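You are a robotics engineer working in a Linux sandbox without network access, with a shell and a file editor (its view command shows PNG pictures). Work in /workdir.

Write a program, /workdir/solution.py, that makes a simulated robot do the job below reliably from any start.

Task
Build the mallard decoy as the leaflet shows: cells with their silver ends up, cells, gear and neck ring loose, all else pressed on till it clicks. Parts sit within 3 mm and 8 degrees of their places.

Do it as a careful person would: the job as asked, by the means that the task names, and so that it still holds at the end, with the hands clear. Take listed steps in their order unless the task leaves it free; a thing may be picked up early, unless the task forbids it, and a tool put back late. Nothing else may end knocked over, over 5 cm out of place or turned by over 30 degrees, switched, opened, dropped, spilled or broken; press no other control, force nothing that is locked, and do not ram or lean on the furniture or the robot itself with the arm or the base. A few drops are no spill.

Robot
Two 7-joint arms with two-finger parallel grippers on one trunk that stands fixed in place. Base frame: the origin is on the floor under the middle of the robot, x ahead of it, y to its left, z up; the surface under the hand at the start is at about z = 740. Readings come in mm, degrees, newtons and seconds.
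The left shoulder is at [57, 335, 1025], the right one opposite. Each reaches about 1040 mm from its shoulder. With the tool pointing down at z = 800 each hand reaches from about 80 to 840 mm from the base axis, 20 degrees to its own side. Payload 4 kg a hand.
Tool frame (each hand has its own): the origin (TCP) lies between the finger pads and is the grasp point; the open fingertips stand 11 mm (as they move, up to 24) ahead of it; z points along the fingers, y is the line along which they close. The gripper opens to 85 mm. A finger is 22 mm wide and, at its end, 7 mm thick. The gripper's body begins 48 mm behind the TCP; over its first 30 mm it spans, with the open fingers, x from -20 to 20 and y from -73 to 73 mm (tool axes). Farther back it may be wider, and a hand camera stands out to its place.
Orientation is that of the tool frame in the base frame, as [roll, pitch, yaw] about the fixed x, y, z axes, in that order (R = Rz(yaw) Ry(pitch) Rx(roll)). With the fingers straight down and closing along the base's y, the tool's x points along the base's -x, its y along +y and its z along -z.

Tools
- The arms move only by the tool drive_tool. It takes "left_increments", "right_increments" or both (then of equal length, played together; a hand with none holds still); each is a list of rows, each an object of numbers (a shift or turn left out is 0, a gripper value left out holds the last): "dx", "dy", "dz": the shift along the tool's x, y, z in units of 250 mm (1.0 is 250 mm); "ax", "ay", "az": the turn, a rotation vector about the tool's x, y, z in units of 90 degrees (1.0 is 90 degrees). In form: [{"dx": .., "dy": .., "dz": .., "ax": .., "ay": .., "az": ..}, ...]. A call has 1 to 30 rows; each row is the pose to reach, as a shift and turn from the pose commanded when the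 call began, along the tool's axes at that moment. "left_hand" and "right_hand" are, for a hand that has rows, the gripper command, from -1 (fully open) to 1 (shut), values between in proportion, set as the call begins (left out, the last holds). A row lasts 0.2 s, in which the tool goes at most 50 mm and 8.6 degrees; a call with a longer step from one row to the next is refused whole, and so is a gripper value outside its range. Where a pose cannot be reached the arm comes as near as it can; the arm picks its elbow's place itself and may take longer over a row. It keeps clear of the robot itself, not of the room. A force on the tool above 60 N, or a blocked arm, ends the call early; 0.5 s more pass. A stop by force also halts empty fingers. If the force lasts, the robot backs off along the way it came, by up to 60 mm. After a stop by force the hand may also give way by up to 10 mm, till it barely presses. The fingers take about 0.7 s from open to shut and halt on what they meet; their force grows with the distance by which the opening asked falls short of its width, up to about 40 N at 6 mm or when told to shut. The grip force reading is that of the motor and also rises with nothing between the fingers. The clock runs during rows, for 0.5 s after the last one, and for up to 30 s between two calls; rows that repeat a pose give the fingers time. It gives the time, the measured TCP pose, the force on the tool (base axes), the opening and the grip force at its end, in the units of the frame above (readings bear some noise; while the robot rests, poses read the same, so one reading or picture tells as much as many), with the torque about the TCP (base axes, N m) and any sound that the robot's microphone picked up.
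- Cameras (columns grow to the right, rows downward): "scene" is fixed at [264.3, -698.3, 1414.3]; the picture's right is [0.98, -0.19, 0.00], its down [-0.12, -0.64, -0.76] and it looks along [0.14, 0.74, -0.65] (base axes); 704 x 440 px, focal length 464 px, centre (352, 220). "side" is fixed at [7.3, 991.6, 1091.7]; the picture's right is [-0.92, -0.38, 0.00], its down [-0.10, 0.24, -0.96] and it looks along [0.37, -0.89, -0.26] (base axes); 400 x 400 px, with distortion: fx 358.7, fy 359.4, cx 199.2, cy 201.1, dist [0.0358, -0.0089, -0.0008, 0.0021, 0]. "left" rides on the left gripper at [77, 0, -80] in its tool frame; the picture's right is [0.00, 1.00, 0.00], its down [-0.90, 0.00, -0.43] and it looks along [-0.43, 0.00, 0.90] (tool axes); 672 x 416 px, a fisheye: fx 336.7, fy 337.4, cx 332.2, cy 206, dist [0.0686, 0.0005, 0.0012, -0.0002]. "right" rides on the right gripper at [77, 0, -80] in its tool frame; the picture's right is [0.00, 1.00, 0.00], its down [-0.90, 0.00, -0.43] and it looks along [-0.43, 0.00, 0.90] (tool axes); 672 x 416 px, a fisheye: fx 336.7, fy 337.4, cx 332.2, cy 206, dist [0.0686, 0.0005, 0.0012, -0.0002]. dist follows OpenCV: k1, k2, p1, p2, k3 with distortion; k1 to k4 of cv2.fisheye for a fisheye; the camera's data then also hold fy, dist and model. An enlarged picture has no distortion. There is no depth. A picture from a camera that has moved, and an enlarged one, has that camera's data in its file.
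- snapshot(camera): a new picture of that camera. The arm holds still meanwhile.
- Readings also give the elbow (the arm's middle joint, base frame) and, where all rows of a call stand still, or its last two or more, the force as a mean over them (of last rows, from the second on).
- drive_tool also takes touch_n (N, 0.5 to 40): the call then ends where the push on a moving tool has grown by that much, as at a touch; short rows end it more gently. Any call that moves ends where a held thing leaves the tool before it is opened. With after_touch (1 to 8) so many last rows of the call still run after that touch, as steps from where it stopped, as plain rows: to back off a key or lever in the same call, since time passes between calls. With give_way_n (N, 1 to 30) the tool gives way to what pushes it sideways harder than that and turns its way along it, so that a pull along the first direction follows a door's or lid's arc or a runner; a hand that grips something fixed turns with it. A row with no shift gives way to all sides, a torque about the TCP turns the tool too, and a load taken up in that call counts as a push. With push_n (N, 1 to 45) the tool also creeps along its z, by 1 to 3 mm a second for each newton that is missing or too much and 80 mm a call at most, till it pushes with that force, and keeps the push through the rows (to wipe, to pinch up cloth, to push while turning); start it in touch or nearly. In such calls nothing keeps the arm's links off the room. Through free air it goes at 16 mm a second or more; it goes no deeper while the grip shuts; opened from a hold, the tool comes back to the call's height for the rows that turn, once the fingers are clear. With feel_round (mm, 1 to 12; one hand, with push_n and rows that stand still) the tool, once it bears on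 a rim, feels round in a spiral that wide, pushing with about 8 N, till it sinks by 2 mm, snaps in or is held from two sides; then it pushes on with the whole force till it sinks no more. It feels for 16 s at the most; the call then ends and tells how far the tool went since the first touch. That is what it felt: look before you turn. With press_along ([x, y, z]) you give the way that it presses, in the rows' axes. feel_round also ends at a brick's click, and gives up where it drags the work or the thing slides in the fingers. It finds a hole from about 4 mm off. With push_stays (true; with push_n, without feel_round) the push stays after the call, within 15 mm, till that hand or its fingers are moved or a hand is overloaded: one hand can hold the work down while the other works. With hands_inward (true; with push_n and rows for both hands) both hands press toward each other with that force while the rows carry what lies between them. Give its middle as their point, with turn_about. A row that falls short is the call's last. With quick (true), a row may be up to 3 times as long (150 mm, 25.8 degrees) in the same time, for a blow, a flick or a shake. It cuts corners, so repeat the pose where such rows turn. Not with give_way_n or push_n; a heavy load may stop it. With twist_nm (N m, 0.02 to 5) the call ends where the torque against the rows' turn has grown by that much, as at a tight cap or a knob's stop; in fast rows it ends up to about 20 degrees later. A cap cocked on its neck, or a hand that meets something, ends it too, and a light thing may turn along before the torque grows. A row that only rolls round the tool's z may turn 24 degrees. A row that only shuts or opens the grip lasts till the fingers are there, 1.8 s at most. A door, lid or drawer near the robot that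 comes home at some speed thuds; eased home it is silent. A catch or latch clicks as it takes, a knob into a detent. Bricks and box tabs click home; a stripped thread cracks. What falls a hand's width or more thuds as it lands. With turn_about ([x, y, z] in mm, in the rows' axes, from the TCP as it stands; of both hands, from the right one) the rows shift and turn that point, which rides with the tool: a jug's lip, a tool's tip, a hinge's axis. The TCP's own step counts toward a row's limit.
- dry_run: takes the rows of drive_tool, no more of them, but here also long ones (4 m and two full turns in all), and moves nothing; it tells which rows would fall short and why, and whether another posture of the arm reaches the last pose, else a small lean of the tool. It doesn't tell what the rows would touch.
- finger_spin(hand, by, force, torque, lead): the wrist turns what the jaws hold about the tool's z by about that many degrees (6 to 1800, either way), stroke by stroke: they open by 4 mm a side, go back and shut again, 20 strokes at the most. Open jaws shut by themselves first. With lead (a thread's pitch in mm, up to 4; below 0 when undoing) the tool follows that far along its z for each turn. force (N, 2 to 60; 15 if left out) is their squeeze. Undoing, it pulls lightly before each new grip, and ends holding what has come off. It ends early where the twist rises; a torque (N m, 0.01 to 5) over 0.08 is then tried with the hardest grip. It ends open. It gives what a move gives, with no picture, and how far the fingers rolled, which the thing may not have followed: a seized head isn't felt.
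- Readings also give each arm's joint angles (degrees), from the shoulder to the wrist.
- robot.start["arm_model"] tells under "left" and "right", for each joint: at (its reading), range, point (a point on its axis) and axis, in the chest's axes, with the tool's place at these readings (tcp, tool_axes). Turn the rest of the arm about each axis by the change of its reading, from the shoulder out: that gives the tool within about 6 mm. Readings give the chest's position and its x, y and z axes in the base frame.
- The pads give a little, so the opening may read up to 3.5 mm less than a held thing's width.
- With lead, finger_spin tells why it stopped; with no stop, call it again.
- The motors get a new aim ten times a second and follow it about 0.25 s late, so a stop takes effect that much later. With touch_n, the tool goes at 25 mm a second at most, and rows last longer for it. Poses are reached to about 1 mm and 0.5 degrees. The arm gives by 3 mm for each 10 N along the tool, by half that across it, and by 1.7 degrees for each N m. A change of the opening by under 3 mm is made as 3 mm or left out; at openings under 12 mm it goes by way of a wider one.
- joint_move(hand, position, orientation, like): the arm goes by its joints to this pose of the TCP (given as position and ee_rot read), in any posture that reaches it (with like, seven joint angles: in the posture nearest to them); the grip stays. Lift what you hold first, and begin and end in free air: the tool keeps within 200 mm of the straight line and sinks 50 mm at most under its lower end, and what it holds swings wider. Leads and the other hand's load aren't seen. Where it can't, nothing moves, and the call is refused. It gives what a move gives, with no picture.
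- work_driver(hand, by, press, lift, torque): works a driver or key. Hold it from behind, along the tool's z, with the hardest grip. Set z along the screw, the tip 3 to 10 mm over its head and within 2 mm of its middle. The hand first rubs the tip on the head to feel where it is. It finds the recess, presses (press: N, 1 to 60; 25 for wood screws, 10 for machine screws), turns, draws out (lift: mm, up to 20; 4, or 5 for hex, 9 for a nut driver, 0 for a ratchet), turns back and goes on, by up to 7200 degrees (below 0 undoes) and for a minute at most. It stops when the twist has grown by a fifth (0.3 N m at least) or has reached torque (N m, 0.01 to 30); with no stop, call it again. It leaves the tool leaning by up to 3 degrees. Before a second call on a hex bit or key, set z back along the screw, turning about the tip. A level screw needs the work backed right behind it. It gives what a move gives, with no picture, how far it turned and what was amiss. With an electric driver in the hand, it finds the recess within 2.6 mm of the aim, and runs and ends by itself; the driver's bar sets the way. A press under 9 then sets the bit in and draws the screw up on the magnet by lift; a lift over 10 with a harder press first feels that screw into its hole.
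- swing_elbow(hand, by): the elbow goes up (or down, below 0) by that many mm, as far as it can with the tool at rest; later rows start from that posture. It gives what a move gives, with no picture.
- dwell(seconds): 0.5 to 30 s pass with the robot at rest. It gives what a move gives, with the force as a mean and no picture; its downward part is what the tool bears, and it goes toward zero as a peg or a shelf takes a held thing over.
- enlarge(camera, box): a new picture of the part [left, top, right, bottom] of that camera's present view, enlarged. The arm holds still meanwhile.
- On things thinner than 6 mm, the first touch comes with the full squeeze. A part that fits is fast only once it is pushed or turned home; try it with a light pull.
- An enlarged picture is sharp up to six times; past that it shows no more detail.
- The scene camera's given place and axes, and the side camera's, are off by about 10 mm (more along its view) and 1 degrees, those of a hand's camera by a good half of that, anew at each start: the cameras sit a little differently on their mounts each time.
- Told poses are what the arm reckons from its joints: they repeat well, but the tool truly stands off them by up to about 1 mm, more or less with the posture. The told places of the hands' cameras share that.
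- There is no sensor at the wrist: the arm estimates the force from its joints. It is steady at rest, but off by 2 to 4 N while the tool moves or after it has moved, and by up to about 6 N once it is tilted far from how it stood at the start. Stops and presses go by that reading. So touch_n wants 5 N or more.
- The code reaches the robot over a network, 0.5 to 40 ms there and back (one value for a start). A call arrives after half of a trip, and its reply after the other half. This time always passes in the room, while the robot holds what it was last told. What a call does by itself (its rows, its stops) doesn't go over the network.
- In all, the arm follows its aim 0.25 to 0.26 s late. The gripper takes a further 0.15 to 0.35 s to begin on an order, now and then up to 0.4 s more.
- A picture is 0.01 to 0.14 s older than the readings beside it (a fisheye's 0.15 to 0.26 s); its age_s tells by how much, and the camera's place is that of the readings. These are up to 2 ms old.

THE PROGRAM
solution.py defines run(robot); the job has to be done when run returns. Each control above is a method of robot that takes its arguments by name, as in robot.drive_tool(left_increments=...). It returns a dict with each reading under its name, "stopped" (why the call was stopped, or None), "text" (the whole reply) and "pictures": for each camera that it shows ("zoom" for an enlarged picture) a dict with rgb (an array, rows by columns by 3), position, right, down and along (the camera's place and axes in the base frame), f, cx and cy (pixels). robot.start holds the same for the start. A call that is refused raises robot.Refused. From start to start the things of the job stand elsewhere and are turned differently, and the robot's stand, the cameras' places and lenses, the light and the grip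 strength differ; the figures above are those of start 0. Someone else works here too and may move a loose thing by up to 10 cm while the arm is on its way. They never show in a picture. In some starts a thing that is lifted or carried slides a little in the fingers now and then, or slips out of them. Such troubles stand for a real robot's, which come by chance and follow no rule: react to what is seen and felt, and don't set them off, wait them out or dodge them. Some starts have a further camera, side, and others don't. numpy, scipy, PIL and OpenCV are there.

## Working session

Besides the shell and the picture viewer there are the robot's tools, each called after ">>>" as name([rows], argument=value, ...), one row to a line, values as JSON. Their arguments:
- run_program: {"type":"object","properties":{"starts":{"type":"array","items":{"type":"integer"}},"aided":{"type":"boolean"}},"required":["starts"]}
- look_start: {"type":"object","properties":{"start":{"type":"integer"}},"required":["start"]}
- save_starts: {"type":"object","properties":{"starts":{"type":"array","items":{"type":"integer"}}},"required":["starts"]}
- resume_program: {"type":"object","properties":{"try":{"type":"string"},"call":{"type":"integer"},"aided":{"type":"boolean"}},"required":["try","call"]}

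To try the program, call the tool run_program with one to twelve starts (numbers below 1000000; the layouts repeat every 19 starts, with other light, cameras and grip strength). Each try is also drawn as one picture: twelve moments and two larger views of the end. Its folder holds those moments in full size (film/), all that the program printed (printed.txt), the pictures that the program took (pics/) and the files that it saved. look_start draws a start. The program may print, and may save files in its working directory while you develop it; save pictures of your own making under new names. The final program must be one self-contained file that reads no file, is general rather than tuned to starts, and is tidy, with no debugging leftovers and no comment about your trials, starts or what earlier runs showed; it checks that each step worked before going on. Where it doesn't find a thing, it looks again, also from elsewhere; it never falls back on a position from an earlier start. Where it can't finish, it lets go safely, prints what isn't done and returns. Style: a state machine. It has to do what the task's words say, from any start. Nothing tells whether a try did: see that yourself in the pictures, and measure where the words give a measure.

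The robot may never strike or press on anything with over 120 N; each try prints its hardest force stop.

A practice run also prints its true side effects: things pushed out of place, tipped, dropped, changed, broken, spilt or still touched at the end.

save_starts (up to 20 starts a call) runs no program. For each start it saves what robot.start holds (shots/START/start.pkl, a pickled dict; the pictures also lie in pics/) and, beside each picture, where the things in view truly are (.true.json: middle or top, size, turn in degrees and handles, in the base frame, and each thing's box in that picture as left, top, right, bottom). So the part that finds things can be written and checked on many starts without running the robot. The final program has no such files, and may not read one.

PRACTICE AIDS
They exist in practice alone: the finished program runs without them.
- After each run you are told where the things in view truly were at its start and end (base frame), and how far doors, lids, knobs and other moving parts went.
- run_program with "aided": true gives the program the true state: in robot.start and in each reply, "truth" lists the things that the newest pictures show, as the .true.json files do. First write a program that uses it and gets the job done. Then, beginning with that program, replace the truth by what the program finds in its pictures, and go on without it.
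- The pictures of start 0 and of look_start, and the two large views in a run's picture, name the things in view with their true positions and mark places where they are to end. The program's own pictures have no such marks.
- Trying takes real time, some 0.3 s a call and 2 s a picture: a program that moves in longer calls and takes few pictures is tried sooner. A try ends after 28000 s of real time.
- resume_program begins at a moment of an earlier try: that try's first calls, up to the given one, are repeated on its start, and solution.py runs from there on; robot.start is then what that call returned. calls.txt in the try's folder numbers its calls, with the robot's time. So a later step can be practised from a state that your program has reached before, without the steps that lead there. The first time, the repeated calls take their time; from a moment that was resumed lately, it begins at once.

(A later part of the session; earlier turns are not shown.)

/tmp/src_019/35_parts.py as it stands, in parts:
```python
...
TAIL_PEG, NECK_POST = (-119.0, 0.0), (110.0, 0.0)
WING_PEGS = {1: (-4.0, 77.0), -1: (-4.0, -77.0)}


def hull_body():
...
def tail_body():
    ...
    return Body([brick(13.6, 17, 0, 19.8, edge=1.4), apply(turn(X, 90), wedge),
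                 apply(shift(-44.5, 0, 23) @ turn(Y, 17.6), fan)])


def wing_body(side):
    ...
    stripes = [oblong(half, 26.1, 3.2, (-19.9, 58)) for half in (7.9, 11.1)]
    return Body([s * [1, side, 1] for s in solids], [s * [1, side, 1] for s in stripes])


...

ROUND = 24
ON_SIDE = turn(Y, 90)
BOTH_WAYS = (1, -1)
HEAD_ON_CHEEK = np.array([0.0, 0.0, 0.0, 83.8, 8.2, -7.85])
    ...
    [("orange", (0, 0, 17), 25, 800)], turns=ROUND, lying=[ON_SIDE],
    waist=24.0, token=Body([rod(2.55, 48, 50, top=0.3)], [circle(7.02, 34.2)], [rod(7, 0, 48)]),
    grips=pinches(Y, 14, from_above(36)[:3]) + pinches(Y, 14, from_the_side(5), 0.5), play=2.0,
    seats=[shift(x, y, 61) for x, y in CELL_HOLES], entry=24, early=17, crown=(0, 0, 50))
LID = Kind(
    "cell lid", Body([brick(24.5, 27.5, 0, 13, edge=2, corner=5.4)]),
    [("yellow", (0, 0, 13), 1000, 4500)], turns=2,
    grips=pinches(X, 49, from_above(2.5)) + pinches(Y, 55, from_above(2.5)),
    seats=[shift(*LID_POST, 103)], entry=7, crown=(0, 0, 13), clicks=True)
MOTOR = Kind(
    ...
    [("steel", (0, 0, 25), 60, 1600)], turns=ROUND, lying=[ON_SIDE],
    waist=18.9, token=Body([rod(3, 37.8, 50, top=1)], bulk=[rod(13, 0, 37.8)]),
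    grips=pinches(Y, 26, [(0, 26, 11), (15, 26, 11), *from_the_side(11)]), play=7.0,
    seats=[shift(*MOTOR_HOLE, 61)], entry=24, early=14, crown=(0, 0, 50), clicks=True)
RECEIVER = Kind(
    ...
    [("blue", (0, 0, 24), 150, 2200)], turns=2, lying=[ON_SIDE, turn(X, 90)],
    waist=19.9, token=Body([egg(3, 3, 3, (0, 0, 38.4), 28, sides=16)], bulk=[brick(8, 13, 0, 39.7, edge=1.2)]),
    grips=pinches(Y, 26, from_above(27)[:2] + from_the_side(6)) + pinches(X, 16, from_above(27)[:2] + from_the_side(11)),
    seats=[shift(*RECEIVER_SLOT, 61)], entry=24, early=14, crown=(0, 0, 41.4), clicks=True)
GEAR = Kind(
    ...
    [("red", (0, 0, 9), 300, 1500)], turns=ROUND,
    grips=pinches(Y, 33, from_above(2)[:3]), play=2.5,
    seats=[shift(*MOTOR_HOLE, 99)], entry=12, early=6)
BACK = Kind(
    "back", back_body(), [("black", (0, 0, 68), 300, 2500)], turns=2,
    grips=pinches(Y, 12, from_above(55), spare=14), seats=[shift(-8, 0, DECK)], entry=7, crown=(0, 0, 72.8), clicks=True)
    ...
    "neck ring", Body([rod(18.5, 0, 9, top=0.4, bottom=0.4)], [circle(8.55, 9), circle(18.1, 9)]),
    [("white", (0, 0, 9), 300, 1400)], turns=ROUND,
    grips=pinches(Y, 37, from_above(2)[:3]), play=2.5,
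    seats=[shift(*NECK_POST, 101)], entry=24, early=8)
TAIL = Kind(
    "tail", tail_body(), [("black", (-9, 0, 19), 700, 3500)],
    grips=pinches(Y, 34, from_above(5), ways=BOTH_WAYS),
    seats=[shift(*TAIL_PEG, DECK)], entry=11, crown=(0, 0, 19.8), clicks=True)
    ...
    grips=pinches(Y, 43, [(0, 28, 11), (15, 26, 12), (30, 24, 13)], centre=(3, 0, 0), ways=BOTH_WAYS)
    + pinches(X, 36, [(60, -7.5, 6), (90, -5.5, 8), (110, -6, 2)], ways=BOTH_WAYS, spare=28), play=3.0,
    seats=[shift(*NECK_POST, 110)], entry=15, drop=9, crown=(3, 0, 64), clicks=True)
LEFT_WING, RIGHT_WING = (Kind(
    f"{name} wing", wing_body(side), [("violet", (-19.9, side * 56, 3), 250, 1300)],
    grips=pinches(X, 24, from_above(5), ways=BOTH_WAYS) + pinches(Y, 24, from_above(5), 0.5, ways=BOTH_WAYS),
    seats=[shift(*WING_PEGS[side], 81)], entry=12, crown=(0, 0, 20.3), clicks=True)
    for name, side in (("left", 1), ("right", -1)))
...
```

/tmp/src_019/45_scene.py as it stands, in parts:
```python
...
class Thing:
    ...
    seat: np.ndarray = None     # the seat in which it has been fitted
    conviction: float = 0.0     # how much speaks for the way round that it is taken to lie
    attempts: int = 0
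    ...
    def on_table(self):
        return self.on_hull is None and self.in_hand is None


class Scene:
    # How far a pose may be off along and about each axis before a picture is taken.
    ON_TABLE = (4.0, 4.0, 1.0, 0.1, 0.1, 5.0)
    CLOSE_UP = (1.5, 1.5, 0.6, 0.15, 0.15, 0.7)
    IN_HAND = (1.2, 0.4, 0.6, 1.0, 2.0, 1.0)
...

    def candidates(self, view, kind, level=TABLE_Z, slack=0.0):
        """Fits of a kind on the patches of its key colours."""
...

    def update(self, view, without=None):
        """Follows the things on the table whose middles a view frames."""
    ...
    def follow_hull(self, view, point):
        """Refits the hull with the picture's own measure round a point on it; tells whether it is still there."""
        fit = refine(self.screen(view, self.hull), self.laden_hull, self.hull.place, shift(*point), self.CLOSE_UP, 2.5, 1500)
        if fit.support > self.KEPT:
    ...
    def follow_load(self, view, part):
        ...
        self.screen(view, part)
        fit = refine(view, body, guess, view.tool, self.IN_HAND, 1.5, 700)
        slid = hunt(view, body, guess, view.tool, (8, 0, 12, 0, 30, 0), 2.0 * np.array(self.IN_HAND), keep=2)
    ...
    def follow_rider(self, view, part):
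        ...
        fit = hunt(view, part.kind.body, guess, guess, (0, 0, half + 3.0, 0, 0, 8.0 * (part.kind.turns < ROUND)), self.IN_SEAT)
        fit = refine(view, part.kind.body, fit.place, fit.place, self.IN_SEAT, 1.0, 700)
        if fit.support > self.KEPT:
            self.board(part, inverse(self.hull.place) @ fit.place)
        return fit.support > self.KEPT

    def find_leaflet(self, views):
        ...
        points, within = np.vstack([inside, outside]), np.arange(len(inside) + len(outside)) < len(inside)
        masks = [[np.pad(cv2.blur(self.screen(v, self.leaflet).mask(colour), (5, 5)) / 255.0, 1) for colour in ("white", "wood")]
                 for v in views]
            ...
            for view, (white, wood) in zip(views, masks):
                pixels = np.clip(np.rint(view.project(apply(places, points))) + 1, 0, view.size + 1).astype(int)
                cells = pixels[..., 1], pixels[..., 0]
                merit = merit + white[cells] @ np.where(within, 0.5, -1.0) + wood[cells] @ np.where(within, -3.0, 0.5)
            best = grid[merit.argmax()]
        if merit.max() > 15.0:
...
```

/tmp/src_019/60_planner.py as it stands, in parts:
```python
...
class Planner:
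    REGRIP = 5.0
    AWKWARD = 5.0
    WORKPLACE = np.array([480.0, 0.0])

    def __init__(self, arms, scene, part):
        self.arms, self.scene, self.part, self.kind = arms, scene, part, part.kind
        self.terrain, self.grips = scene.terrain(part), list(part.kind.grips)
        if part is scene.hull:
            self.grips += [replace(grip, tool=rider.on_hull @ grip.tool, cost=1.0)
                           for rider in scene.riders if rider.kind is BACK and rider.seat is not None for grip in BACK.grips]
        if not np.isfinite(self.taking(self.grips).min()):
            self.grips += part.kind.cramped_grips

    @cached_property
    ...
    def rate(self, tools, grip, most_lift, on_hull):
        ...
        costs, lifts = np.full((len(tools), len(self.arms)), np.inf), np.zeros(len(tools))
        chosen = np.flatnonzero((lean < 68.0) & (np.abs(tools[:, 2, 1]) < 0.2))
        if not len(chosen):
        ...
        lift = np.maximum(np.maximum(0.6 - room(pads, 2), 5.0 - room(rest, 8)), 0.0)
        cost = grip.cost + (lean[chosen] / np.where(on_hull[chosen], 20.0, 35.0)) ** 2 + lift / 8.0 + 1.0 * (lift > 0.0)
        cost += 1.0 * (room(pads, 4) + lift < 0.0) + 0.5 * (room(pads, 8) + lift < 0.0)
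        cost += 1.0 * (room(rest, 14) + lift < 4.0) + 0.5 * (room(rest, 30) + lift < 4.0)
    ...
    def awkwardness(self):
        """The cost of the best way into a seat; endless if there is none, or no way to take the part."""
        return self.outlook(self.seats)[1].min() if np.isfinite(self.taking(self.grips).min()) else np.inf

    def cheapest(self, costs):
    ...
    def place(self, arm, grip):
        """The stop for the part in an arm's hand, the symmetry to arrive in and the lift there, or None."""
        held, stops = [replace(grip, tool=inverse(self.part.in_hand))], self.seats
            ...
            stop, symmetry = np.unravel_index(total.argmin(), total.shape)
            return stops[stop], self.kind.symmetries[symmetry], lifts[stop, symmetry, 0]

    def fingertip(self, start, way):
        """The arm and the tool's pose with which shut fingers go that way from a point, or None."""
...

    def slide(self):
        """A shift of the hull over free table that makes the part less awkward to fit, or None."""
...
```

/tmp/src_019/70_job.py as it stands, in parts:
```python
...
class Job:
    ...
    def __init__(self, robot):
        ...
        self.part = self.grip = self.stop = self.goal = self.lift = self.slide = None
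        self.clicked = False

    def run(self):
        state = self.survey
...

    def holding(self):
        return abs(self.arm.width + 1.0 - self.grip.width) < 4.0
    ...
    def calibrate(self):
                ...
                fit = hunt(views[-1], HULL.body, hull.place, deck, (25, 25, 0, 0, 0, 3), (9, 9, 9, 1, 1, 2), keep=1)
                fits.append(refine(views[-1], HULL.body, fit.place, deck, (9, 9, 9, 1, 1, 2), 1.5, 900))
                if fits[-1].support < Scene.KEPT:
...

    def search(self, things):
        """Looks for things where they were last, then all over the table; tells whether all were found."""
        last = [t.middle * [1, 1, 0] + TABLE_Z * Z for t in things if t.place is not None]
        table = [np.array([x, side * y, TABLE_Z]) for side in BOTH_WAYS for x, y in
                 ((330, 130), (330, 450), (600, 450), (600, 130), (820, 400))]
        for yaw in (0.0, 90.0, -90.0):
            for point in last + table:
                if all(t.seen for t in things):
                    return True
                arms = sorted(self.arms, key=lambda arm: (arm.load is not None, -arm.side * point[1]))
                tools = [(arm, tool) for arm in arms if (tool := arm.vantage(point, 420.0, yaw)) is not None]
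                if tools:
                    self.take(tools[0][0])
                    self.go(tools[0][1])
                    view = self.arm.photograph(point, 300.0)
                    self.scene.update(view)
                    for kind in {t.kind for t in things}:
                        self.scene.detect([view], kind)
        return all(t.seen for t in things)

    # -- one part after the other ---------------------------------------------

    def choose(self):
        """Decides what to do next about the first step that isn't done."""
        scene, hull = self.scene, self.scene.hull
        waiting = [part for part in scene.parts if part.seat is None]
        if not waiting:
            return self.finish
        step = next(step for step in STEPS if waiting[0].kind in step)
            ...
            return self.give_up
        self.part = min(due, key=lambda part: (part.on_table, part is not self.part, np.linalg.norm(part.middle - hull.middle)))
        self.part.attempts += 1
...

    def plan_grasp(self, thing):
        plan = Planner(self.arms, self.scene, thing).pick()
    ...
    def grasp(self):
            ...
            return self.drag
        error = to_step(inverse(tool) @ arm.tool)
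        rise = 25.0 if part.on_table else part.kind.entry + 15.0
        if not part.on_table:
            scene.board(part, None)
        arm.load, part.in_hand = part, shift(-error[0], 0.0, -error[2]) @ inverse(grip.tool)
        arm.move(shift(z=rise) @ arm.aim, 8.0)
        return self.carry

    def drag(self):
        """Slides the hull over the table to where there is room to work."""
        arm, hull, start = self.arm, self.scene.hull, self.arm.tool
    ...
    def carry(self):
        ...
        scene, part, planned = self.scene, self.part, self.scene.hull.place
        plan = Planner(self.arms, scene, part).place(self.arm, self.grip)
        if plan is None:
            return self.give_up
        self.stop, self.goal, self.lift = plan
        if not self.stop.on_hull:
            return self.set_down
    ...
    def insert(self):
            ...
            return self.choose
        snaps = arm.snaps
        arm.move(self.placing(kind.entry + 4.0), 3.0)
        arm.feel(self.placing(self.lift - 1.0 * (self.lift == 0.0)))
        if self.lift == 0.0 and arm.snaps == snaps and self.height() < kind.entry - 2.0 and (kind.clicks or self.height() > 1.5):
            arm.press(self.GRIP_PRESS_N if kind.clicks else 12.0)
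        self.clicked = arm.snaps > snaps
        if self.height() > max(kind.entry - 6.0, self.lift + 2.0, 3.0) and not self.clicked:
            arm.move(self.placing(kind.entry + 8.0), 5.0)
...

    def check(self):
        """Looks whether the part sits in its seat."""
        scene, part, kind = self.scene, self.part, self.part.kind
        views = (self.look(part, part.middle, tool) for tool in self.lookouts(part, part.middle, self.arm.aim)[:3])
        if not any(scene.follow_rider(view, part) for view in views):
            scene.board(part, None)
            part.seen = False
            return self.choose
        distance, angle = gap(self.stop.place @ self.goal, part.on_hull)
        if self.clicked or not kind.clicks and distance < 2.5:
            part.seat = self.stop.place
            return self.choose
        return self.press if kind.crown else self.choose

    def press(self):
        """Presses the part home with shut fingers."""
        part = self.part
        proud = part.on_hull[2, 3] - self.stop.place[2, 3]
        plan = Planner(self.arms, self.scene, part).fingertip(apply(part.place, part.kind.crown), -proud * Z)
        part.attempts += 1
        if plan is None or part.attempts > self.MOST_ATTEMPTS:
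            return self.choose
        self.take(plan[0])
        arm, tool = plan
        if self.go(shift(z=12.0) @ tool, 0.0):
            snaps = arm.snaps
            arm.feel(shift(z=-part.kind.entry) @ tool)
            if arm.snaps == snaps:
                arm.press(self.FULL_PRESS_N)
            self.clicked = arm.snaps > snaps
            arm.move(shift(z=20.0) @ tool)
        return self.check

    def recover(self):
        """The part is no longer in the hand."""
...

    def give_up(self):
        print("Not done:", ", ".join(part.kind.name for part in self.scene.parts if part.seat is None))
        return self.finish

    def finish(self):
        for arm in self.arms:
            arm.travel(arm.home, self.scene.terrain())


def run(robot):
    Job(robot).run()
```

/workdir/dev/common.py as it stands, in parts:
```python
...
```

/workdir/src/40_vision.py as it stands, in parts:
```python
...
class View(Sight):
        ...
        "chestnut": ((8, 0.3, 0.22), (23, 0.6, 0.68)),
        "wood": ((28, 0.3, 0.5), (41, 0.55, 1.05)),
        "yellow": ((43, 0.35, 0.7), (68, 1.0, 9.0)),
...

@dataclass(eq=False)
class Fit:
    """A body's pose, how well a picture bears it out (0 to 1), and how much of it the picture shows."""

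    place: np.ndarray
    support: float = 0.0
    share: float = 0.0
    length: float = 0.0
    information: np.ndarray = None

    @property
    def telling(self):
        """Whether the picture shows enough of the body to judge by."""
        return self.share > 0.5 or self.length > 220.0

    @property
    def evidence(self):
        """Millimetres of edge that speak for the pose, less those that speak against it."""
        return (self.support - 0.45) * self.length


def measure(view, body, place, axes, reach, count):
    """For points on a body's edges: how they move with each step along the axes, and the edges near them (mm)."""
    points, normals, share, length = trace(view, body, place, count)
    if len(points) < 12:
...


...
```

```bash
cd /workdir && python - <<'E'
p='src/35_parts.py'; s=open(p).read()
def rep(a,b,n=1):
    global s
    assert s.count(a)>=1,(a,s.count(a))
    s=s.replace(a,b) if n==0 else s.replace(a,b,n)
rep('''                 apply(shift(-44.5, 0, 23) @ turn(Y, 17.6), fan)])''','''                 apply(shift(-44.5, 0, 23) @ turn(Y, 17.6), fan)], [SOCKET])''')
rep('''[s * [1, side, 1] for s in stripes])''','''[SOCKET, *(s * [1, side, 1] for s in stripes)])''')
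rep('''WING_PEGS = {1: (-4.0, 77.0), -1: (-4.0, -77.0)}
''','''WING_PEGS = {1: (-4.0, 77.0), -1: (-4.0, -77.0)}
SOCKET = oblong(5.4, 5.4, 0)
''')
a=s.index('@dataclass(eq=False)\nclass Kind'); b=s.index('ROUND = 24')
s=s[:a]+'''@dataclass(eq=False)
class Kind:
    """What is known of a kind of thing before any picture is taken."""

    name: str
    body: Body
    keys: tuple = ()      # patches that give it away: (colour, point, least and most area)
    core: tuple = None    # a colour and a point at which it shows from all sides, if not the first key's
    turns: int = 1        # into how many equal steps a turn about its z falls
    lying: tuple = ()     # rotations in which it may rest, besides upright
    waist: float = None   # the middle of its length, if it looks nearly the same end for end
    token: tuple = None   # the colour, and the points just under its surface, that tell the ends apart then
    grips: tuple = ()
    play: float = 5.0     # how much less deep than that a grip still holds
    flanks: tuple = ()    # where else it can be pinched: (direction, width, point)
    seats: tuple = ()     # where it belongs, in the hull's frame
    entry: float = 0.0    # how far above its seat it first meets the hull
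    early: float = 0.0    # how far above its seat it may be let go
    drop: float = 0.0     # how far above the table it may be let go
    crown: tuple = None   # where a fingertip may press it home
    clicks: bool = False

    @cached_property
    def rests(self):
        return [resting(self.body, rotation) for rotation in (np.eye(4), *self.lying)]

    @cached_property
    def symmetries(self):
        return np.array([turn(Z, 360.0 * i / self.turns) for i in range(self.turns)])

    @cached_property
    def end_for_end(self):
        return shift(z=self.waist) @ turn(X, 180) @ shift(z=-self.waist)

    @cached_property
    def attitudes(self):
        """Rotations, evenly spread over all that look different."""
        angles = np.arange(0.0, 360.0, ATTITUDE_PITCH)
        spins = {tilt: max(1, round(len(angles) * math.sin(math.radians(tilt)) / self.turns)) for tilt in angles[angles <= 180]}
        return [turn(Z, yaw) @ turn(Y, tilt) @ turn(Z, 360.0 * i / count / self.turns)
                for tilt, count in spins.items() for i in range(count) for yaw in angles]

    @cached_property
    def cramped_grips(self):
        """Grips for when something stands close by."""
        return [Grip(grip.tool @ shift(z=-back), grip.width, grip.width + 5, grip.cost + 1.0 + back / self.play)
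                for grip in self.grips for back in (0.0, self.play)]

    @cached_property
    def odd_grips(self):
        """Grips from all round, for when it has tumbled."""
        grips = [Grip(shift(*point) @ frame(across, np.roll(across, 1)) @ turn(Y, tilt) @ turn(Z, roll)
                      @ shift(x, 0, past - fingertip(width)), width, round(width) + 10, 3.0 + abs(x) / 10 - past / 7)
                 for across, width, point in self.flanks for tilt in range(0, 360, 15) for roll in (0, 180)
                 for x in (-10, 0, 10) for past in (-12, -5, -1, 3, 7)]
        return [grip for grip in grips if self.takes(grip)]

    def takes(self, grip):
        """Whether both pads meet it, and nothing else of the hand does."""
        points = apply(inverse(grip.tool), self.body.skin)
        pinched = points[(np.abs(points[:, 0]) < 8.0) & (points[:, 2] < fingertip(grip.width) - 3.0), 1]
        return (min(pinched.max(initial=0.0), -pinched.min(initial=0.0)) > grip.width / 2 - 0.3
                and hand_body(grip.opening).distance(points[::5]).min() > 2.0)

    def level(self, place):
        """The nearest pose in which it rests on the table."""
        rest = max((r @ s for r in self.rests for s in self.symmetries), key=lambda r: r[2, :3] @ place[2, :3])
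        flat = place @ inverse(rest)
        return shift(*flat[:2, 3], TABLE_Z) @ turn(Z, heading(flat[:, 0])) @ rest

    def askew(self, place):
        """Whether it is a part, and doesn't lie on the table in one of its rests."""
        distance, angle = gap(place, self.level(place))
        return bool(self.seats) and (distance > 3.0 or angle > 5.0)


'''+s[b:]
rep('''ROUND = 24
''','''ROUND = 24
ATTITUDE_PITCH = 22.5
''')
rep('''    waist=24.0, token=Body([rod(2.55, 48, 50, top=0.3)], [circle(7.02, 34.2)], [rod(7, 0, 48)]),
    grips=pinches(Y, 14, from_above(36)[:3]) + pinches(Y, 14, from_the_side(5), 0.5), play=2.0,
''','''    waist=24.0, token=("orange", np.vstack([circle(6.7, z) for z in range(3, 12, 2)])),
    grips=pinches(Y, 14, from_above(36)[:3]) + pinches(Y, 14, from_the_side(5), 0.5), play=2.0,
    flanks=[(Y, 14, (0, 0, 24))],
''')
rep('''    "cell lid", Body([brick(24.5, 27.5, 0, 13, edge=2, corner=5.4)]),
    [("yellow", (0, 0, 13), 1000, 4500)], turns=2,
    grips=pinches(X, 49, from_above(2.5)) + pinches(Y, 55, from_above(2.5)),
''','''    "cell lid", Body([brick(24.5, 27.5, 0, 13, edge=2, corner=5.4)], [oblong(22, 25, 0), circle(5.3, 0), circle(3.3, 0)]),
    [("yellow", (0, 0, 13), 1000, 4500)], turns=2, lying=[ON_SIDE, turn(X, 90)],
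    grips=pinches(X, 49, from_above(2.5)) + pinches(Y, 55, from_above(2.5)),
    flanks=[(X, 49, (0, 0, 6.5)), (Y, 55, (0, 0, 6.5))],
''')
rep('''    waist=18.9, token=Body([rod(3, 37.8, 50, top=1)], bulk=[rod(13, 0, 37.8)]),
    grips=pinches(Y, 26, [(0, 26, 11), (15, 26, 11), *from_the_side(11)]), play=7.0,
''','''    waist=18.9, token=("steel", np.vstack([circle(2.7, z) for z in range(40, 49)])),
    grips=pinches(Y, 26, [(0, 26, 11), (15, 26, 11), *from_the_side(11)]), play=7.0, flanks=[(Y, 26, (0, 0, 19))],
''')
rep('''    waist=19.9, token=Body([egg(3, 3, 3, (0, 0, 38.4), 28, sides=16)], bulk=[brick(8, 13, 0, 39.7, edge=1.2)]),
''','''    waist=19.9, token=("steel", egg(2.7, 2.7, 2.7, (0, 0, 38.4), 36, sides=20)),
''')
rep('''    seats=[shift(*RECEIVER_SLOT, 61)]''','''    flanks=[(X, 16, (0, 0, 20)), (Y, 26, (0, 0, 20))],
    seats=[shift(*RECEIVER_SLOT, 61)]''')
rep('''from_above(2)[:3]), play=2.5,
    seats=[shift(*MOTOR_HOLE, 99)]''','''from_above(2)[:3]), play=2.5, flanks=[(Y, 32.2, (0, 0, 4.5))],
    seats=[shift(*MOTOR_HOLE, 99)]''')
rep('''[("black", (0, 0, 68), 300, 2500)], turns=2,''','''[("black", (0, 0, 68), 300, 2500)], ("taupe", (40, 0, 20)), turns=2,''')
rep('''    [("white", (0, 0, 9), 300, 1400)], turns=ROUND,
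    grips=pinches(Y, 37, from_above(2)[:3]), play=2.5,''','''    [("white", (0, 0, 9), 300, 1400)], ("steel", (13, 0, 4.5)), turns=ROUND,
    grips=pinches(Y, 37, from_above(2)[:3]), play=2.5, flanks=[(Y, 37, (0, 0, 4.5))],''')
rep('''[("black", (-9, 0, 19), 700, 3500)],
    grips=pinches(Y, 34, from_above(5), ways=BOTH_WAYS),''','''[("black", (-9, 0, 19), 700, 3500)], ("black", (-5, 0, 10)), lying=[ON_SIDE],
    grips=pinches(Y, 34, from_above(5), ways=BOTH_WAYS), flanks=[(Y, 34, (0, 0, 10)), (Z, 19.8, (0, 0, 9.9))],''')
rep('''spare=28), play=3.0,
''','''spare=28), play=3.0,
    flanks=[(Y, 43, (3, 0, 39)), (X, 36, (0, 0, 8)), (Y, 36, (0, 0, 8))],
''')
rep('''250, 1300)],
    grips=pinches(X, 24, from_above(5), ways=BOTH_WAYS) + pinches(Y, 24, from_above(5), 0.5, ways=BOTH_WAYS),
''','''250, 1300)], ("taupe", (8, side * 60, 1.6)),
    lying=[turn(X, side * 90)],
    grips=pinches(X, 24, from_above(5), ways=BOTH_WAYS) + pinches(Y, 24, from_above(5), 0.5, ways=BOTH_WAYS),
    flanks=[(X, 24, (0, 0, 11)), (X, 65.2, (-3.2, side * 50, 1.6))],
''')
open(p,'w').write(s)

p='src/40_vision.py'; s=open(p).read()
rep('''        "wood": (''','''        "taupe": ((12, 0.12, 0.25), (45, 0.33, 0.74)),
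        "wood": (''')
open(p,'w').write(s)

p='src/45_scene.py'; s=open(p).read()
rep('''    CLOSE_UP = (''','''    ASKEW = (3.0, 3.0, 2.0, 4.0, 4.0, 4.0)
    CLOSE_UP = (''')
a=s.index('    def candidates(self'); b=s.index('    def update(self')
s=s[:a]+'''    def candidates(self, view, kind, slack):
        """Fits of a kind in its rests, on the patches of its key colours."""
        for colour, point, least, most in kind.keys:
            pixels, areas = view.patches(colour)
            for rest in kind.rests:
                key = apply(rest, point)
                spots = view.onto_level(pixels, TABLE_Z + key[2])
                sizes = areas / view.scale(spots) ** 2
                likely = (sizes > least) & (sizes < most) & (np.abs(spots[:, :2] - [650, 0]) < [500, 780]).all(1)
                reach = slack + 5.0 + 0.25 * math.sqrt(most)
                yaw = 180.0 / kind.turns if abs(rest[2, 2]) > 0.99 else 180.0
                for spot in spots[likely]:
                    yield hunt(view, self.body(kind), shift(*(spot - key)) @ rest, shift(*spot), (reach, reach, 0, 0, 0, yaw),
                               np.add(self.ON_TABLE, [0, 0, slack, 0, 0, 0]))

    def strays(self, views, kind, around):
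        """Fits of a part in any pose, also on top of something, where its colour shows in all views of a place."""
        (colour, core), radius = kind.core or kind.keys[0][:2], kind.body.radius
        points = around + 90.0 * Z + lattice((220.0, 220.0, 88.0), radius / 7.0)
        points = points[self.terrain().headroom(points[:, None], 30) < 1.5 * radius]
        for view in views:
            alike = view.blockers[:1] + [(body, place) for body, place in view.blockers if body in (kind.body, LEAFLET.body)]
            side = round(9.0 * view.scale(around))
            points = points[view.sample(cv2.blur(view.mask(colour, alike), (side, side)), points) > 50]
        tiles = np.floor(points[:, :2] / (3.0 * radius)) @ [1000, 1]
        names, counts = np.unique(tiles, return_counts=True)
        for name in names[np.argsort(-counts)[:8]]:
            yield tumble(views, kind.body, [a @ shift(*np.negative(core)) for a in kind.attitudes], points[tiles == name], self.ASKEW)

    def settle(self, view, kind, place, reach=3.0):
        """The fit near a pose in which a thing has come to rest."""
        place, spread = (place, self.ASKEW) if kind.askew(place) else (kind.level(place), self.ON_TABLE)
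        return refine([view], self.body(kind), place, shift(*apply(place, kind.body.centre)), spread, reach)

    def detect(self, views, kind, slack=0.0, around=None):
        """Finds the missing things of a kind where the views together speak most for them; around a point, in any pose."""
        missing = [t for t in self.things if t.kind is kind and not t.seen and t.on_table]
        found = []
        for view in [self.screen(view) for view in views if missing]:
            for fit in self.candidates(view, kind, slack):
                if fit.support > self.FOUND and fit.telling:
                    others = [self.settle(v, kind, kind.level(fit.place), 4.0) for v in views if v is not view]
                    found.append((fit.evidence + sum(f.evidence for f in others), fit.place, self.things))
        if missing and kind.seats and around is not None and len(views) > 1:
            alike = [t for t in self.parts if t.kind is kind]
            found += [(fit.evidence, fit.place, alike) for fit in self.strays(views, kind, around) if fit.support > self.FOUND]
        for evidence, place, rivals in sorted(found, key=lambda f: -f[0]):
            if missing and evidence > 0.0 and not any(t.covers(apply(place, kind.body.centre)) for t in rivals):
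                thing = min(missing, key=lambda t: 1e3 if t.place is None else gap(t.place, place)[0])
                missing.remove(thing)
                self.put(thing, place)
                thing.conviction = Thing.conviction
                for view in views:
                    self.tell_ends(self.screen(view, thing), thing)

    def tell_ends(self, view, thing):
        """Turns a thing end for end in the mind where the views of its token speak for that."""
        kind = thing.kind
        if kind.token is None:
            return
        colour, marks = kind.token
        for sign, place in ((1.0, thing.place), (-1.0, thing.place @ kind.end_for_end)):
            eye, points = apply(inverse(place), view.camera[:3, 3]), apply(place, marks)
            points = points[view.frames(points) & ~view.hidden(points) & ~kind.body.hides(eye, marks + 1.2 * unit(eye - marks))]
            if len(points):
                share = view.sample(view.mask(colour, ()), points).mean() / 255.0
                thing.conviction += sign * min(10.0 * share - 1.0, 1.0) * len(np.unique(view.project(points).round(), axis=0)) / 60.0
        if thing.conviction < 0.0:
            thing.conviction, thing.place = -thing.conviction, thing.place @ kind.end_for_end
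            if thing.on_hull is not None:
                self.board(thing, thing.on_hull @ kind.end_for_end)

    def follow(self, view, thing):
        """Refits a thing on the table; tells whether the view shows it. One that should show but doesn't goes missing."""
        fit = self.settle(self.screen(view, thing), thing.kind, thing.place)
        if fit.telling and fit.support > self.KEPT:
            self.put(thing, fit.place)
            self.tell_ends(view, thing)
        elif fit.telling:
            thing.seen = False
            if not thing.kind.askew(thing.place):
                self.detect([view], thing.kind)
        return fit.telling and thing.seen

'''+s[b:]
rep('''    conviction: float = 0.0 ''','''    conviction: float = 0.3 ''')
rep('''        return self.on_hull is None and self.in_hand is None
''','''        return self.on_hull is None and self.in_hand is None

    def covers(self, point):
        """Whether it is known to stand at a point."""
        return self.seen and self.in_hand is None and self.kind.body.distance(apply(inverse(self.place), [point]))[0] < 5.0
''')
rep('refine(self.screen(view, self.hull), self','refine([self.screen(view, self.hull)], self')
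rep('refine(view, body, guess, view.tool','refine([view], body, guess, view.tool')
rep('refine(view, part.kind.body, fit.place','refine([view], part.kind.body, fit.place')
rep('''            self.board(part, inverse(self.hull.place) @ fit.place)
''','''            self.board(part, inverse(self.hull.place) @ fit.place)
            self.tell_ends(view, part)
''')
rep('''[np.pad(cv2.blur(self.screen(v, self.leaflet).mask(colour), (5, 5)) / 255.0, 1) for colour''','''[cv2.blur(self.screen(v, self.leaflet).mask(colour), (5, 5)) / 255.0 for colour''')
rep('''                pixels = np.clip(np.rint(view.project(apply(places, points))) + 1, 0, view.size + 1).astype(int)
                cells = pixels[..., 1], pixels[..., 0]
                merit = merit + white[cells] @ np.where(within, 0.5, -1.0) + wood[cells] @ np.where(within, -3.0, 0.5)
''','''                merit = (merit + view.sample(white, apply(places, points)) @ np.where(within, 0.5, -1.0)
                         + view.sample(wood, apply(places, points)) @ np.where(within, -3.0, 0.5))
''')
open(p,'w').write(s)

p='src/70_job.py'; s=open(p).read()
rep('refine(views[-1], HULL.body','refine(views[-1:], HULL.body')
open(p,'w').write(s)
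E
cat > dev/t15.py <<'E'
import sys; sys.path.insert(0,'/workdir/dev')
from lk import *
import time
for k in {k for s in STEPS for k in s}:
    t=time.time(); print(k.name,len(k.attitudes),len(k.grips),len(k.odd_grips),{round(w):sum(g.width==w for g in k.odd_grips) for _,w,_ in k.flanks},'%.1fs'%(time.time()-t))
print(LEFT_WING.body.solids[1][:,0].min(),LEFT_WING.body.solids[1][:,0].max())
for run,c in (('019_start0',40),('019_start0',304),('019_start1',480),('019_start3',12),('019_start4',8),('019_start6',5),('019_start2',5)):
  L=looks(run); c=min(L,key=lambda x:abs(x-c)); d=look(run,c); v=d['view']; sc=state(run,'choose').scene if c<41 else d['scene']
  for t in sc.parts:
    if t.kind.core and t.kind.core[0]=='taupe':
        p=apply(t.place,t.kind.core[1])
        if v.frames(p):
            u=v.project(p).round().astype(int); print(run,c,t.kind.name,np.median(v.hsv[u[1]-3:u[1]+4,u[0]-3:u[0]+4].reshape(-1,3),0))
E
python dev/t15.py
```

```text
left wing 1312 32 438 {24: 370, 65: 68} 0.6s
cell lid 672 16 1132 {49: 560, 55: 572} 0.5s
gear 144 6 302 {32: 302} 0.1s
back 672 8 0 {} 0.0s
right wing 1312 32 442 {24: 374, 65: 68} 0.6s
cell 144 16 390 {14: 390} 0.1s
tail 1312 16 1012 {34: 520, 20: 492} 0.6s
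neck ring 144 6 316 {37: 316} 0.1s
head 1312 24 572 {43: 140, 36: 432} 1.0s
motor 144 14 466 {26: 466} 0.2s
receiver 672 28 1282 {16: 676, 26: 606} 0.4s
-36.0 29.5
019_start0 40 left wing [34.18  0.28  0.65]
019_start0 304 back [33.56  0.12  0.24]
019_start1 479 right wing [32.96  0.29  0.52]
019_start3 11 left wing [34.45  0.26  0.65]
019_start3 11 right wing [33.98  0.27  0.65]
019_start4 7 back [34.74  0.29  0.61]
019_start4 7 left wing [41.08  0.22  0.15]
019_start6 5 back [34.68  0.29  0.59]
019_start2 4 back [35.77  0.28  0.62]
```

```bash
cd /workdir && python - <<'E'
def rep(a,b,n=1):
    global s
    assert s.count(a)>=1,(a,s.count(a))
    s=s.replace(a,b) if n==0 else s.replace(a,b,n)
p='src/60_planner.py'; s=open(p).read()
rep('''    AWKWARD = 5.0
''','''    AWKWARD, HOPELESS = 5.0, 20.0
''')
rep('''        self.terrain, self.grips = scene.terrain(part), list(part.kind.grips)
''','''        self.terrain, self.grips = scene.terrain(part), list(part.kind.grips)
        self.most_slant = 0.6 if part.kind.askew(part.place) else 0.2
''')
rep('''            self.grips += part.kind.cramped_grips
''','''            self.grips += part.kind.cramped_grips + self.handiest(part.kind.odd_grips)

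    def handiest(self, grips):
        """For each of the tool's attitudes, the best of the grips with which the part can be taken where it is."""
        costs = self.taking(grips).min((0, 1)) if grips else []
        return list({grips[i].tool[:3, :3].tobytes(): grips[i] for i in np.argsort(costs)[::-1] if np.isfinite(costs[i])}.values())
''')
rep('(np.abs(tools[:, 2, 1]) < 0.2))','(np.abs(tools[:, 2, 1]) < self.most_slant))')
rep('''        cost = grip.cost + (lean[chosen] / np.where(on_hull[chosen], 20.0, 35.0)) ** 2 + lift / 8.0 + 1.0 * (lift > 0.0)
''','''        cost = (lean[chosen] / np.where(on_hull[chosen], 20.0, 35.0)) ** 2 + (tools[:, 2, 1] / 0.3) ** 2
        cost += grip.cost + lift / 8.0 + 1.0 * (lift > 0.0)
''')
rep('''        """The cost of the best way into a seat; endless if there is none, or no way to take the part."""
        return self.outlook(self.seats)[1].min() if np.isfinite(self.taking(self.grips).min()) else np.inf
''','''        """The cost of the best way into a seat, if the part can be taken at all."""
        graspable = np.isfinite(self.taking(self.grips).min())
        return min(self.outlook(self.seats)[1].min(), self.HOPELESS) if graspable else self.HOPELESS
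''')
rep('''        """The stop for the part in an arm's hand, the symmetry to arrive in and the lift there, or None."""''',
    '''        """The stop for the part in an arm's hand, the symmetry to arrive in and the lift; at worst, where it came from."""''')
rep('''            return stops[stop], self.kind.symmetries[symmetry], lifts[stop, symmetry, 0]
''','''            return stops[stop], self.kind.symmetries[symmetry], lifts[stop, symmetry, 0]
        return Stop(self.part.place), np.eye(4), 0.0
''')
a=s.index('    def slide(self)')
s=s[:a]+'''    def slide(self, parts):
        """A shift of the hull over free table that makes the parts less awkward to fit, or None."""
        scene, hull, start = self.scene, self.scene.hull, self.scene.hull.place
        around = scene.terrain(hull, *scene.riders)
        cloud = apply(start, scene.laden_hull.cloud)
        shifts = np.array([(x, y, 0.0) for x in range(-240, 121, 40) for y in range(-160, 161, 40) if x or y])
        shifts = sorted(shifts, key=lambda s: np.linalg.norm(start[:2, 3] + s[:2] - self.WORKPLACE) + 0.3 * np.linalg.norm(s))
        free = (s for s in shifts if scene.overstep(start[:3, 3] + s) < 0.0
                and around.headroom(cloud + np.linspace(0.2 * s, s, 12)[:, None], 14).min() > -1.0)
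        best, least = None, np.inf
        for s in (np.zeros(3), *islice(free, 12)):
            scene.put(hull, shift(*s) @ start)
            cost = sum(max(Planner(self.arms, scene, part).awkwardness() - self.AWKWARD / 2, 0.0) for part in parts)
            scene.put(hull, start)
            if cost < least:
                best, least = (s, cost - 1.0) if s.any() else (None, cost - 2.0)
            if least <= 0.0:
                break
        return best

'''
open(p,'w').write(s)

p='src/70_job.py'; s=open(p).read()
rep('''        self.clicked = False

    def run''','''        self.snaps = self.presses = 0

    def run''')
rep('''    def holding(self):''','''    def clicked(self):
        """Whether the part has been heard to snap in since it was brought to its seat."""
        return sum(arm.snaps for arm in self.arms) > self.snaps

    def holding(self):''')
a=s.index('    def search(self'); b=s.index('    # -- one part after')
s=s[:a]+'''    def search(self, things):
        """Looks for things where they were last, then all over the table; tells whether all were found."""
        last = [t.middle * [1, 1, 0] + TABLE_Z * Z for t in things if t.place is not None]
        table = [np.array([x, side * y, TABLE_Z]) for side in BOTH_WAYS for x, y in
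                 ((330, 130), (330, 450), (600, 450), (600, 130), (820, 400))]
        table.sort(key=lambda point: min((np.linalg.norm(point - p) for p in last), default=0.0))
        for point in last + table + last:
            if all(t.seen for t in things):
                break
            views = list(self.circle(point))
            for kind in sorted({t.kind for t in things}, key=lambda k: -k.body.radius):
                self.scene.detect(views, kind, around=point)
        return all(t.seen for t in things)

    def circle(self, point):
        """Views of the table round a point from three sides."""
        for yaw, aside in ((0.0, 140.0), (0.0, -140.0), (75.0, 140.0)):
            for arm in sorted(self.arms, key=lambda arm: (arm.load is not None, -arm.side * point[1])):
                tool = arm.vantage(point, 400.0, yaw * arm.side, aside * arm.side)
                if tool is not None:
                    self.take(arm)
                    self.go(tool)
                    view = arm.photograph(point, 240.0)
                    self.scene.update(view)
                    yield view
                    break

'''+s[b:]
a=s.index("        self.part = min(due, key="); b=s.index('    def plan_grasp')
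s=s[:a]+'''        awkward = [part for part in due if Planner(self.arms, scene, part).awkwardness() > Planner.AWKWARD]
        self.part = min(due, key=lambda part: (part.on_table, part in awkward, part is not self.part,
                                               np.linalg.norm(part.middle - hull.middle)))
        self.part.attempts += 1
        if self.part.attempts > self.MOST_ATTEMPTS:
            return self.give_up
        for arm in self.arms:
            if arm.load is not None:
                self.take(arm)
                return self.carry
        self.slide = Planner(self.arms, scene, hull).slide(due) if awkward else None
        if self.slide is not None and self.plan_grasp(hull) or self.plan_grasp(self.part):
            return self.approach
        return self.tow

'''+s[b:]
rep('''        error = to_step(inverse(tool) @ arm.tool)
        rise = 25.0 if part.on_table else part.kind.entry + 15.0
        if not part.on_table:
            scene.board(part, None)
        arm.load, part.in_hand = part, shift(-error[0], 0.0, -error[2]) @ inverse(grip.tool)
        arm.move(shift(z=rise) @ arm.aim, 8.0)
        return self.carry
''','''        error = to_step(inverse(tool) @ arm.tool)
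        if part.on_table:
            arm.move(shift(z=25.0) @ arm.aim, 8.0)
        elif arm.feel(shift(z=part.kind.entry + 15.0) @ arm.aim) > 15.0 and self.holding():
            self.let_go()
            return self.press if part.kind.crown else self.choose
        scene.board(part, None)
        arm.load, part.in_hand = part, shift(-error[0], 0.0, -error[2]) @ inverse(grip.tool)
        return self.carry
''')
rep('''        plan = Planner(self.arms, scene, part).place(self.arm, self.grip)
        if plan is None:
            return self.give_up
        self.stop, self.goal, self.lift = plan
''','''        self.stop, self.goal, self.lift = Planner(self.arms, scene, part).place(self.arm, self.grip)
''')
rep('''        snaps = arm.snaps
        arm.move(self.placing(kind.entry + 4.0), 3.0)
''','''        self.snaps, self.presses = sum(arm.snaps for arm in self.arms), 0
        arm.move(self.placing(kind.entry + 4.0), 3.0)
''')
rep('''arm.snaps == snaps and self.height() < kind.entry''','''not self.clicked() and self.height() < kind.entry''')
rep('''        self.clicked = arm.snaps > snaps
        if self.height() > max(kind.entry - 6.0, self.lift + 2.0, 3.0) and not self.clicked:''','''        if self.height() > max(kind.entry - 6.0, self.lift + 2.0, 3.0) and not self.clicked():''')
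a=s.index('    def check(self'); b=s.index('    def recover')
s=s[:a]+'''    def check(self):
        """Looks whether the part sits in its seat."""
        scene, part, kind = self.scene, self.part, self.part.kind
        views = (self.look(part, part.middle, tool) for tool in self.lookouts(part, part.middle, self.arm.aim)[:3])
        shown = any(scene.follow_rider(view, part) for view in views)
        distance, angle = gap(self.stop.place @ self.goal, part.on_hull)
        if self.clicked() if kind.clicks else shown and distance < 2.5 and angle < 45.0:
            part.seat = self.stop.place
            scene.board(part, part.seat @ self.goal)
        elif not shown:
            scene.board(part, None)
            part.seen = False
        elif kind.crown and angle < 10.0 and self.presses < 2:
            return self.press
        return self.choose

    def press(self):
        """Presses the part home with shut fingers."""
        part = self.part
        proud = part.on_hull[2, 3] - self.stop.place[2, 3]
        plan = Planner(self.arms, self.scene, part).fingertip(apply(part.place, part.kind.crown), -proud * Z)
        self.presses += 1
        if plan is None:
            return self.choose
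        arm, tool = plan
        self.take(arm)
        if self.go(shift(z=12.0) @ tool, 0.0):
            arm.feel(shift(z=-part.kind.entry) @ tool)
            if not self.clicked():
                arm.press(self.FULL_PRESS_N)
            arm.move(shift(z=20.0) @ tool)
        return self.check

'''+s[b:]
rep('''    def give_up(self):
''','''    def give_up(self):
        """Puts what is in a hand back where it came from."""
        for arm in self.arms:
            if arm.load is not None:
                self.take(arm)
                tool = arm.load.place @ inverse(arm.load.in_hand)
                self.go(shift(z=25.0) @ tool)
                arm.feel(tool)
                arm.load.in_hand = arm.load = None
                self.let_go()
''')
open(p,'w').write(s)
E
sed -n '/def choose/,/def plan_grasp/p' src/70_job.py; cat dev/t8.py dev/data.py dev/t9.py
```

```text
    def choose(self):
        """Decides what to do next about the first step that isn't done."""
        scene, hull = self.scene, self.scene.hull
        waiting = [part for part in scene.parts if part.seat is None]
        if not waiting:
            return self.finish
        step = next(step for step in STEPS if waiting[0].kind in step)
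        due = [part for part in waiting if part.kind in step]
        if not self.search([t for t in (hull, *due) if not t.seen]):
            return self.give_up
        awkward = [part for part in due if Planner(self.arms, scene, part).awkwardness() > Planner.AWKWARD]
        self.part = min(due, key=lambda part: (part.on_table, part in awkward, part is not self.part,
                                               np.linalg.norm(part.middle - hull.middle)))
        self.part.attempts += 1
        if self.part.attempts > self.MOST_ATTEMPTS:
            return self.give_up
        for arm in self.arms:
            if arm.load is not None:
                self.take(arm)
                return self.carry
        self.slide = Planner(self.arms, scene, hull).slide(due) if awkward else None
        if self.slide is not None and self.plan_grasp(hull) or self.plan_grasp(self.part):
            return self.approach
        return self.tow

    def plan_grasp(self, thing):
from data import *
ims=[]
for d in sorted(glob.glob(sys.argv[1]+'_start*')):
    s,V=calibrated(d); sc=Scene(); t0=time.time(); th=truth(s); views=list(V.values())
    sc.detect(views[2:3],HULL)
    sc.find_leaflet(views); print(s,'leaflet',to_step(sc.leaflet.place)[[0,1,5]],round(time.time()-t0,1))
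    order=sorted(sc.parts+sc.others,key=lambda t:-t.kind.body.radius); out=[]
    for t in order: sc.detect(views,t.kind)
    for t in order:
        if not t.seen: out.append(t.kind.name+' MISSING'); continue
        c=apply(t.place,t.kind.body.centre); n=t.kind.name.split(); n=n[0] if n[-1]=='wing' else n[-1]
        e=min([np.linalg.norm(apply(at(u)@REST.get(n,np.eye(4)),t.kind.body.centre)-c) for u in th if short(u)==n]+[99])
        out.append('%s %.0f %.2f %.0f'%(n,e,t.dbg[0].support,t.dbg[1]))
    print('  ','; '.join(out),round(time.time()-t0,1))
    for n in('left_s0','right_s1'):
        v=V[n]; v.blockers[1:]=[]; ims.append(overlay(v,[(b if b is not LEAFLET.body else Body(b.solids),p) for b,p in sc.bodies()],z=1,n=600))
sheet(ims,'view/a.png',4,480)
from vis import *
import re
def survey(d):
    out={}
    for f in sorted(glob.glob(d+'/*_[sc]?.pkl')):
        p=pickle.load(open(f,'rb')); v=View(p['pic'],p['tool'],CAMERA_MOUNT,p['opening']); v.hand=p['hand']; v.name=os.path.basename(f)[:-4]; out[v.name]=v
    return out
def truth(s):
    th=[]
    for f in glob.glob(f'/workdir/shots/{s%19}/pics/*.true.json'):
        for t in json.load(open(f))['things']:
            if not any(t['name']==u['name'] and t['centre']==u['centre'] for u in th): th.append(t)
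    return th
def at(t): return shift(t['centre'][0],t['centre'][1],740)@turn(Z,t['yaw'])
def short(t): n=t['name'].split(); return n[0] if n[-1]=='wing' else n[-1]
REST=dict(hull=shift(-1.3),motor=shift(0,0,13)@turn(Y,90)@shift(0,0,-25),receiver=shift(0,0,8)@turn(Y,90)@shift(0,0,-20),tail=shift(23.5),left=shift(2.9,-62.3),right=shift(2.9,62.3))
REST['head']=from_step([-18.83,31.88,16.97,83.81,8.18,-7.85])
mounts=pickle.load(open('/workdir/dev/mounts.pkl','rb'))
def calibrated(d):
    s=int(d.split('start')[1]); V=survey(d)
    for v in V.values(): v.camera=v.tool@mounts[s,v.hand]
    return s,V
# offline planner simulation over the 19 layouts
from data import *
class R: 
    Refused=Exception
def mk(s):
    r=R(); r.start=pickle.load(open(f'/workdir/shots/{s}/start.pkl','rb')); arms=[Arm(r,h) for h in HANDS]; sc=Scene(); th=truth(s)
    for t in th:
        n=short(t)
        if n=='leaflet': continue
        for u in sc.things:
            m=u.kind.name.split(); m=m[0] if m[-1]=='wing' else m[-1]
            if m==n and not u.seen:
                p=at(t)@REST.get(n,np.eye(4)); sc.put(u,p if n not in('motor','receiver','head') else u.kind.level(p)); break
    sc.stake_out()
    return arms,sc
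def lean(T): return angle_between(T[:3,2],-Z)
if __name__=='__main__':
  for s in map(int,sys.argv[1:]):
    arms,sc=mk(s); out=[]; t0=time.time()
    for part in sc.parts:
        txt=part.kind.name.split()[0 if 'wing' in part.kind.name or 'lid' not in part.kind.name and 'ring' not in part.kind.name else -1]+':'
        for hop in range(5):
            P=Planner(arms,sc,part); aw=P.awkwardness()
            if aw>P.AWKWARD:
                sl=P.slide(); g=Planner(arms,sc,sc.hull).pick()
                txt+=' [aw %.1f slide %s grip %s]'%(aw,sl,g and (g[0].hand,g[1].width,round(lean(sc.hull.place@g[1].tool))))
                if sl is not None and g: sc.put(sc.hull,shift(*sl)@sc.hull.place)
            r=Planner(arms,sc,part).pick()
            if r is None: txt+=' NOPICK'; break
            arm,g=r; T=part.place@g.tool; part.in_hand=inverse(g.tool)
            r=Planner(arms,sc,part).place(arm,g)
            if r is None: txt+=' NOPLACE'; part.in_hand=None; break
            stop,sym,lift=r; P=stop.located(sc.hull)@sym@g.tool; part.in_hand=None
            txt+=' %s%d>%d%s'%(arm.hand[0].upper(),lean(T),lean(P),'+%.0f'%lift if lift else '')
            if stop.on_hull:
                sc.board(part,stop.place)
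                if part.kind.crown and Planner(arms,sc,part).fingertip() is None: txt+=' NOTIP'
                part.seat=stop.place; break
            else: sc.put(part,stop.place)
        out.append(txt)
    print(s,' | '.join(out),'%.0fs'%(time.time()-t0),flush=True)
```

```bash
cd /workdir && cat > dev/t16.py <<'E'
# replay of the inventory on logged survey views; laden hull detection on later views
import sys; sys.path.insert(0,'/workdir/dev')
from lk import *
import time
for run in sys.argv[1:]:
    job=state(run,'choose'); ref=job.scene; L=looks(run); n=int(os.path.basename(sorted(glob.glob(f'runs/{run}/states/*inventory*'))[0])[:4])
    D=[look(run,c) for c in L if c<=n]; views=[]
    for d in D:
        v=d['view']; v.camera=v.tool@[a for a in job.arms if a.hand==d['hand']][0].mount; views.append(v)
    sc=Scene(); t0=time.time(); sc.put(sc.hull,ref.hull.place); sc.find_leaflet(views)
    for kind in sorted({t.kind for t in sc.parts+sc.others},key=lambda k:-k.body.radius): sc.detect(views,kind)
    out=[]
    for t in sc.things:
        if not t.seen: out.append(t.kind.name+' MISSING'); continue
        u=min((u for u in ref.things if u.kind is t.kind and u.place is not None),key=lambda u:np.linalg.norm(u.middle-t.middle),default=None)
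        if u is None: out.append(t.kind.name+' NEW'); continue
        e=np.linalg.norm(u.middle-t.middle); a=angle_between(u.place[:3,2],t.place[:3,2])
        if e>2 or a>5 or t.kind.token and t.kind is not CELL or t.kind.askew(t.place): out.append('%s %.0f %.0f c%.1f %s'%(t.kind.name,e,a,t.conviction,'ASKEW'*t.kind.askew(t.place)))
    print(run,'; '.join(out),'%.0fs'%(time.time()-t0),flush=True)
E
python dev/t16.py 019_start{0,1,2} > /tmp/a.txt 2>&1 & python dev/t16.py 019_start{3,4,6} > /tmp/b.txt 2>&1; wait; cat /tmp/a.txt /tmp/b.txt
```

```text
Traceback (most recent call last):
  File "/workdir/dev/t16.py", line 18, in <module>
    if e>2 or a>5 or t.kind.token and t.kind is not CELL or t.kind.askew(t.place): out.append('%s %.0f %.0f c%.1f %s'%(t.kind.name,e,a,t.conviction,'ASKEW'*t.kind.askew(t.place)))
                                                                                                                                                    ~~~~~~~^~~~~~~~~~~~~~~~~~~~~~
TypeError: can't multiply sequence by non-int of type 'numpy.bool'
Traceback (most recent call last):
  File "/workdir/dev/t16.py", line 18, in <module>
    if e>2 or a>5 or t.kind.token and t.kind is not CELL or t.kind.askew(t.place): out.append('%s %.0f %.0f c%.1f %s'%(t.kind.name,e,a,t.conviction,'ASKEW'*t.kind.askew(t.place)))
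                                                                                                                                                    ~~~~~~~^~~~~~~~~~~~~~~~~~~~~~
TypeError: can't multiply sequence by non-int of type 'numpy.bool'
```

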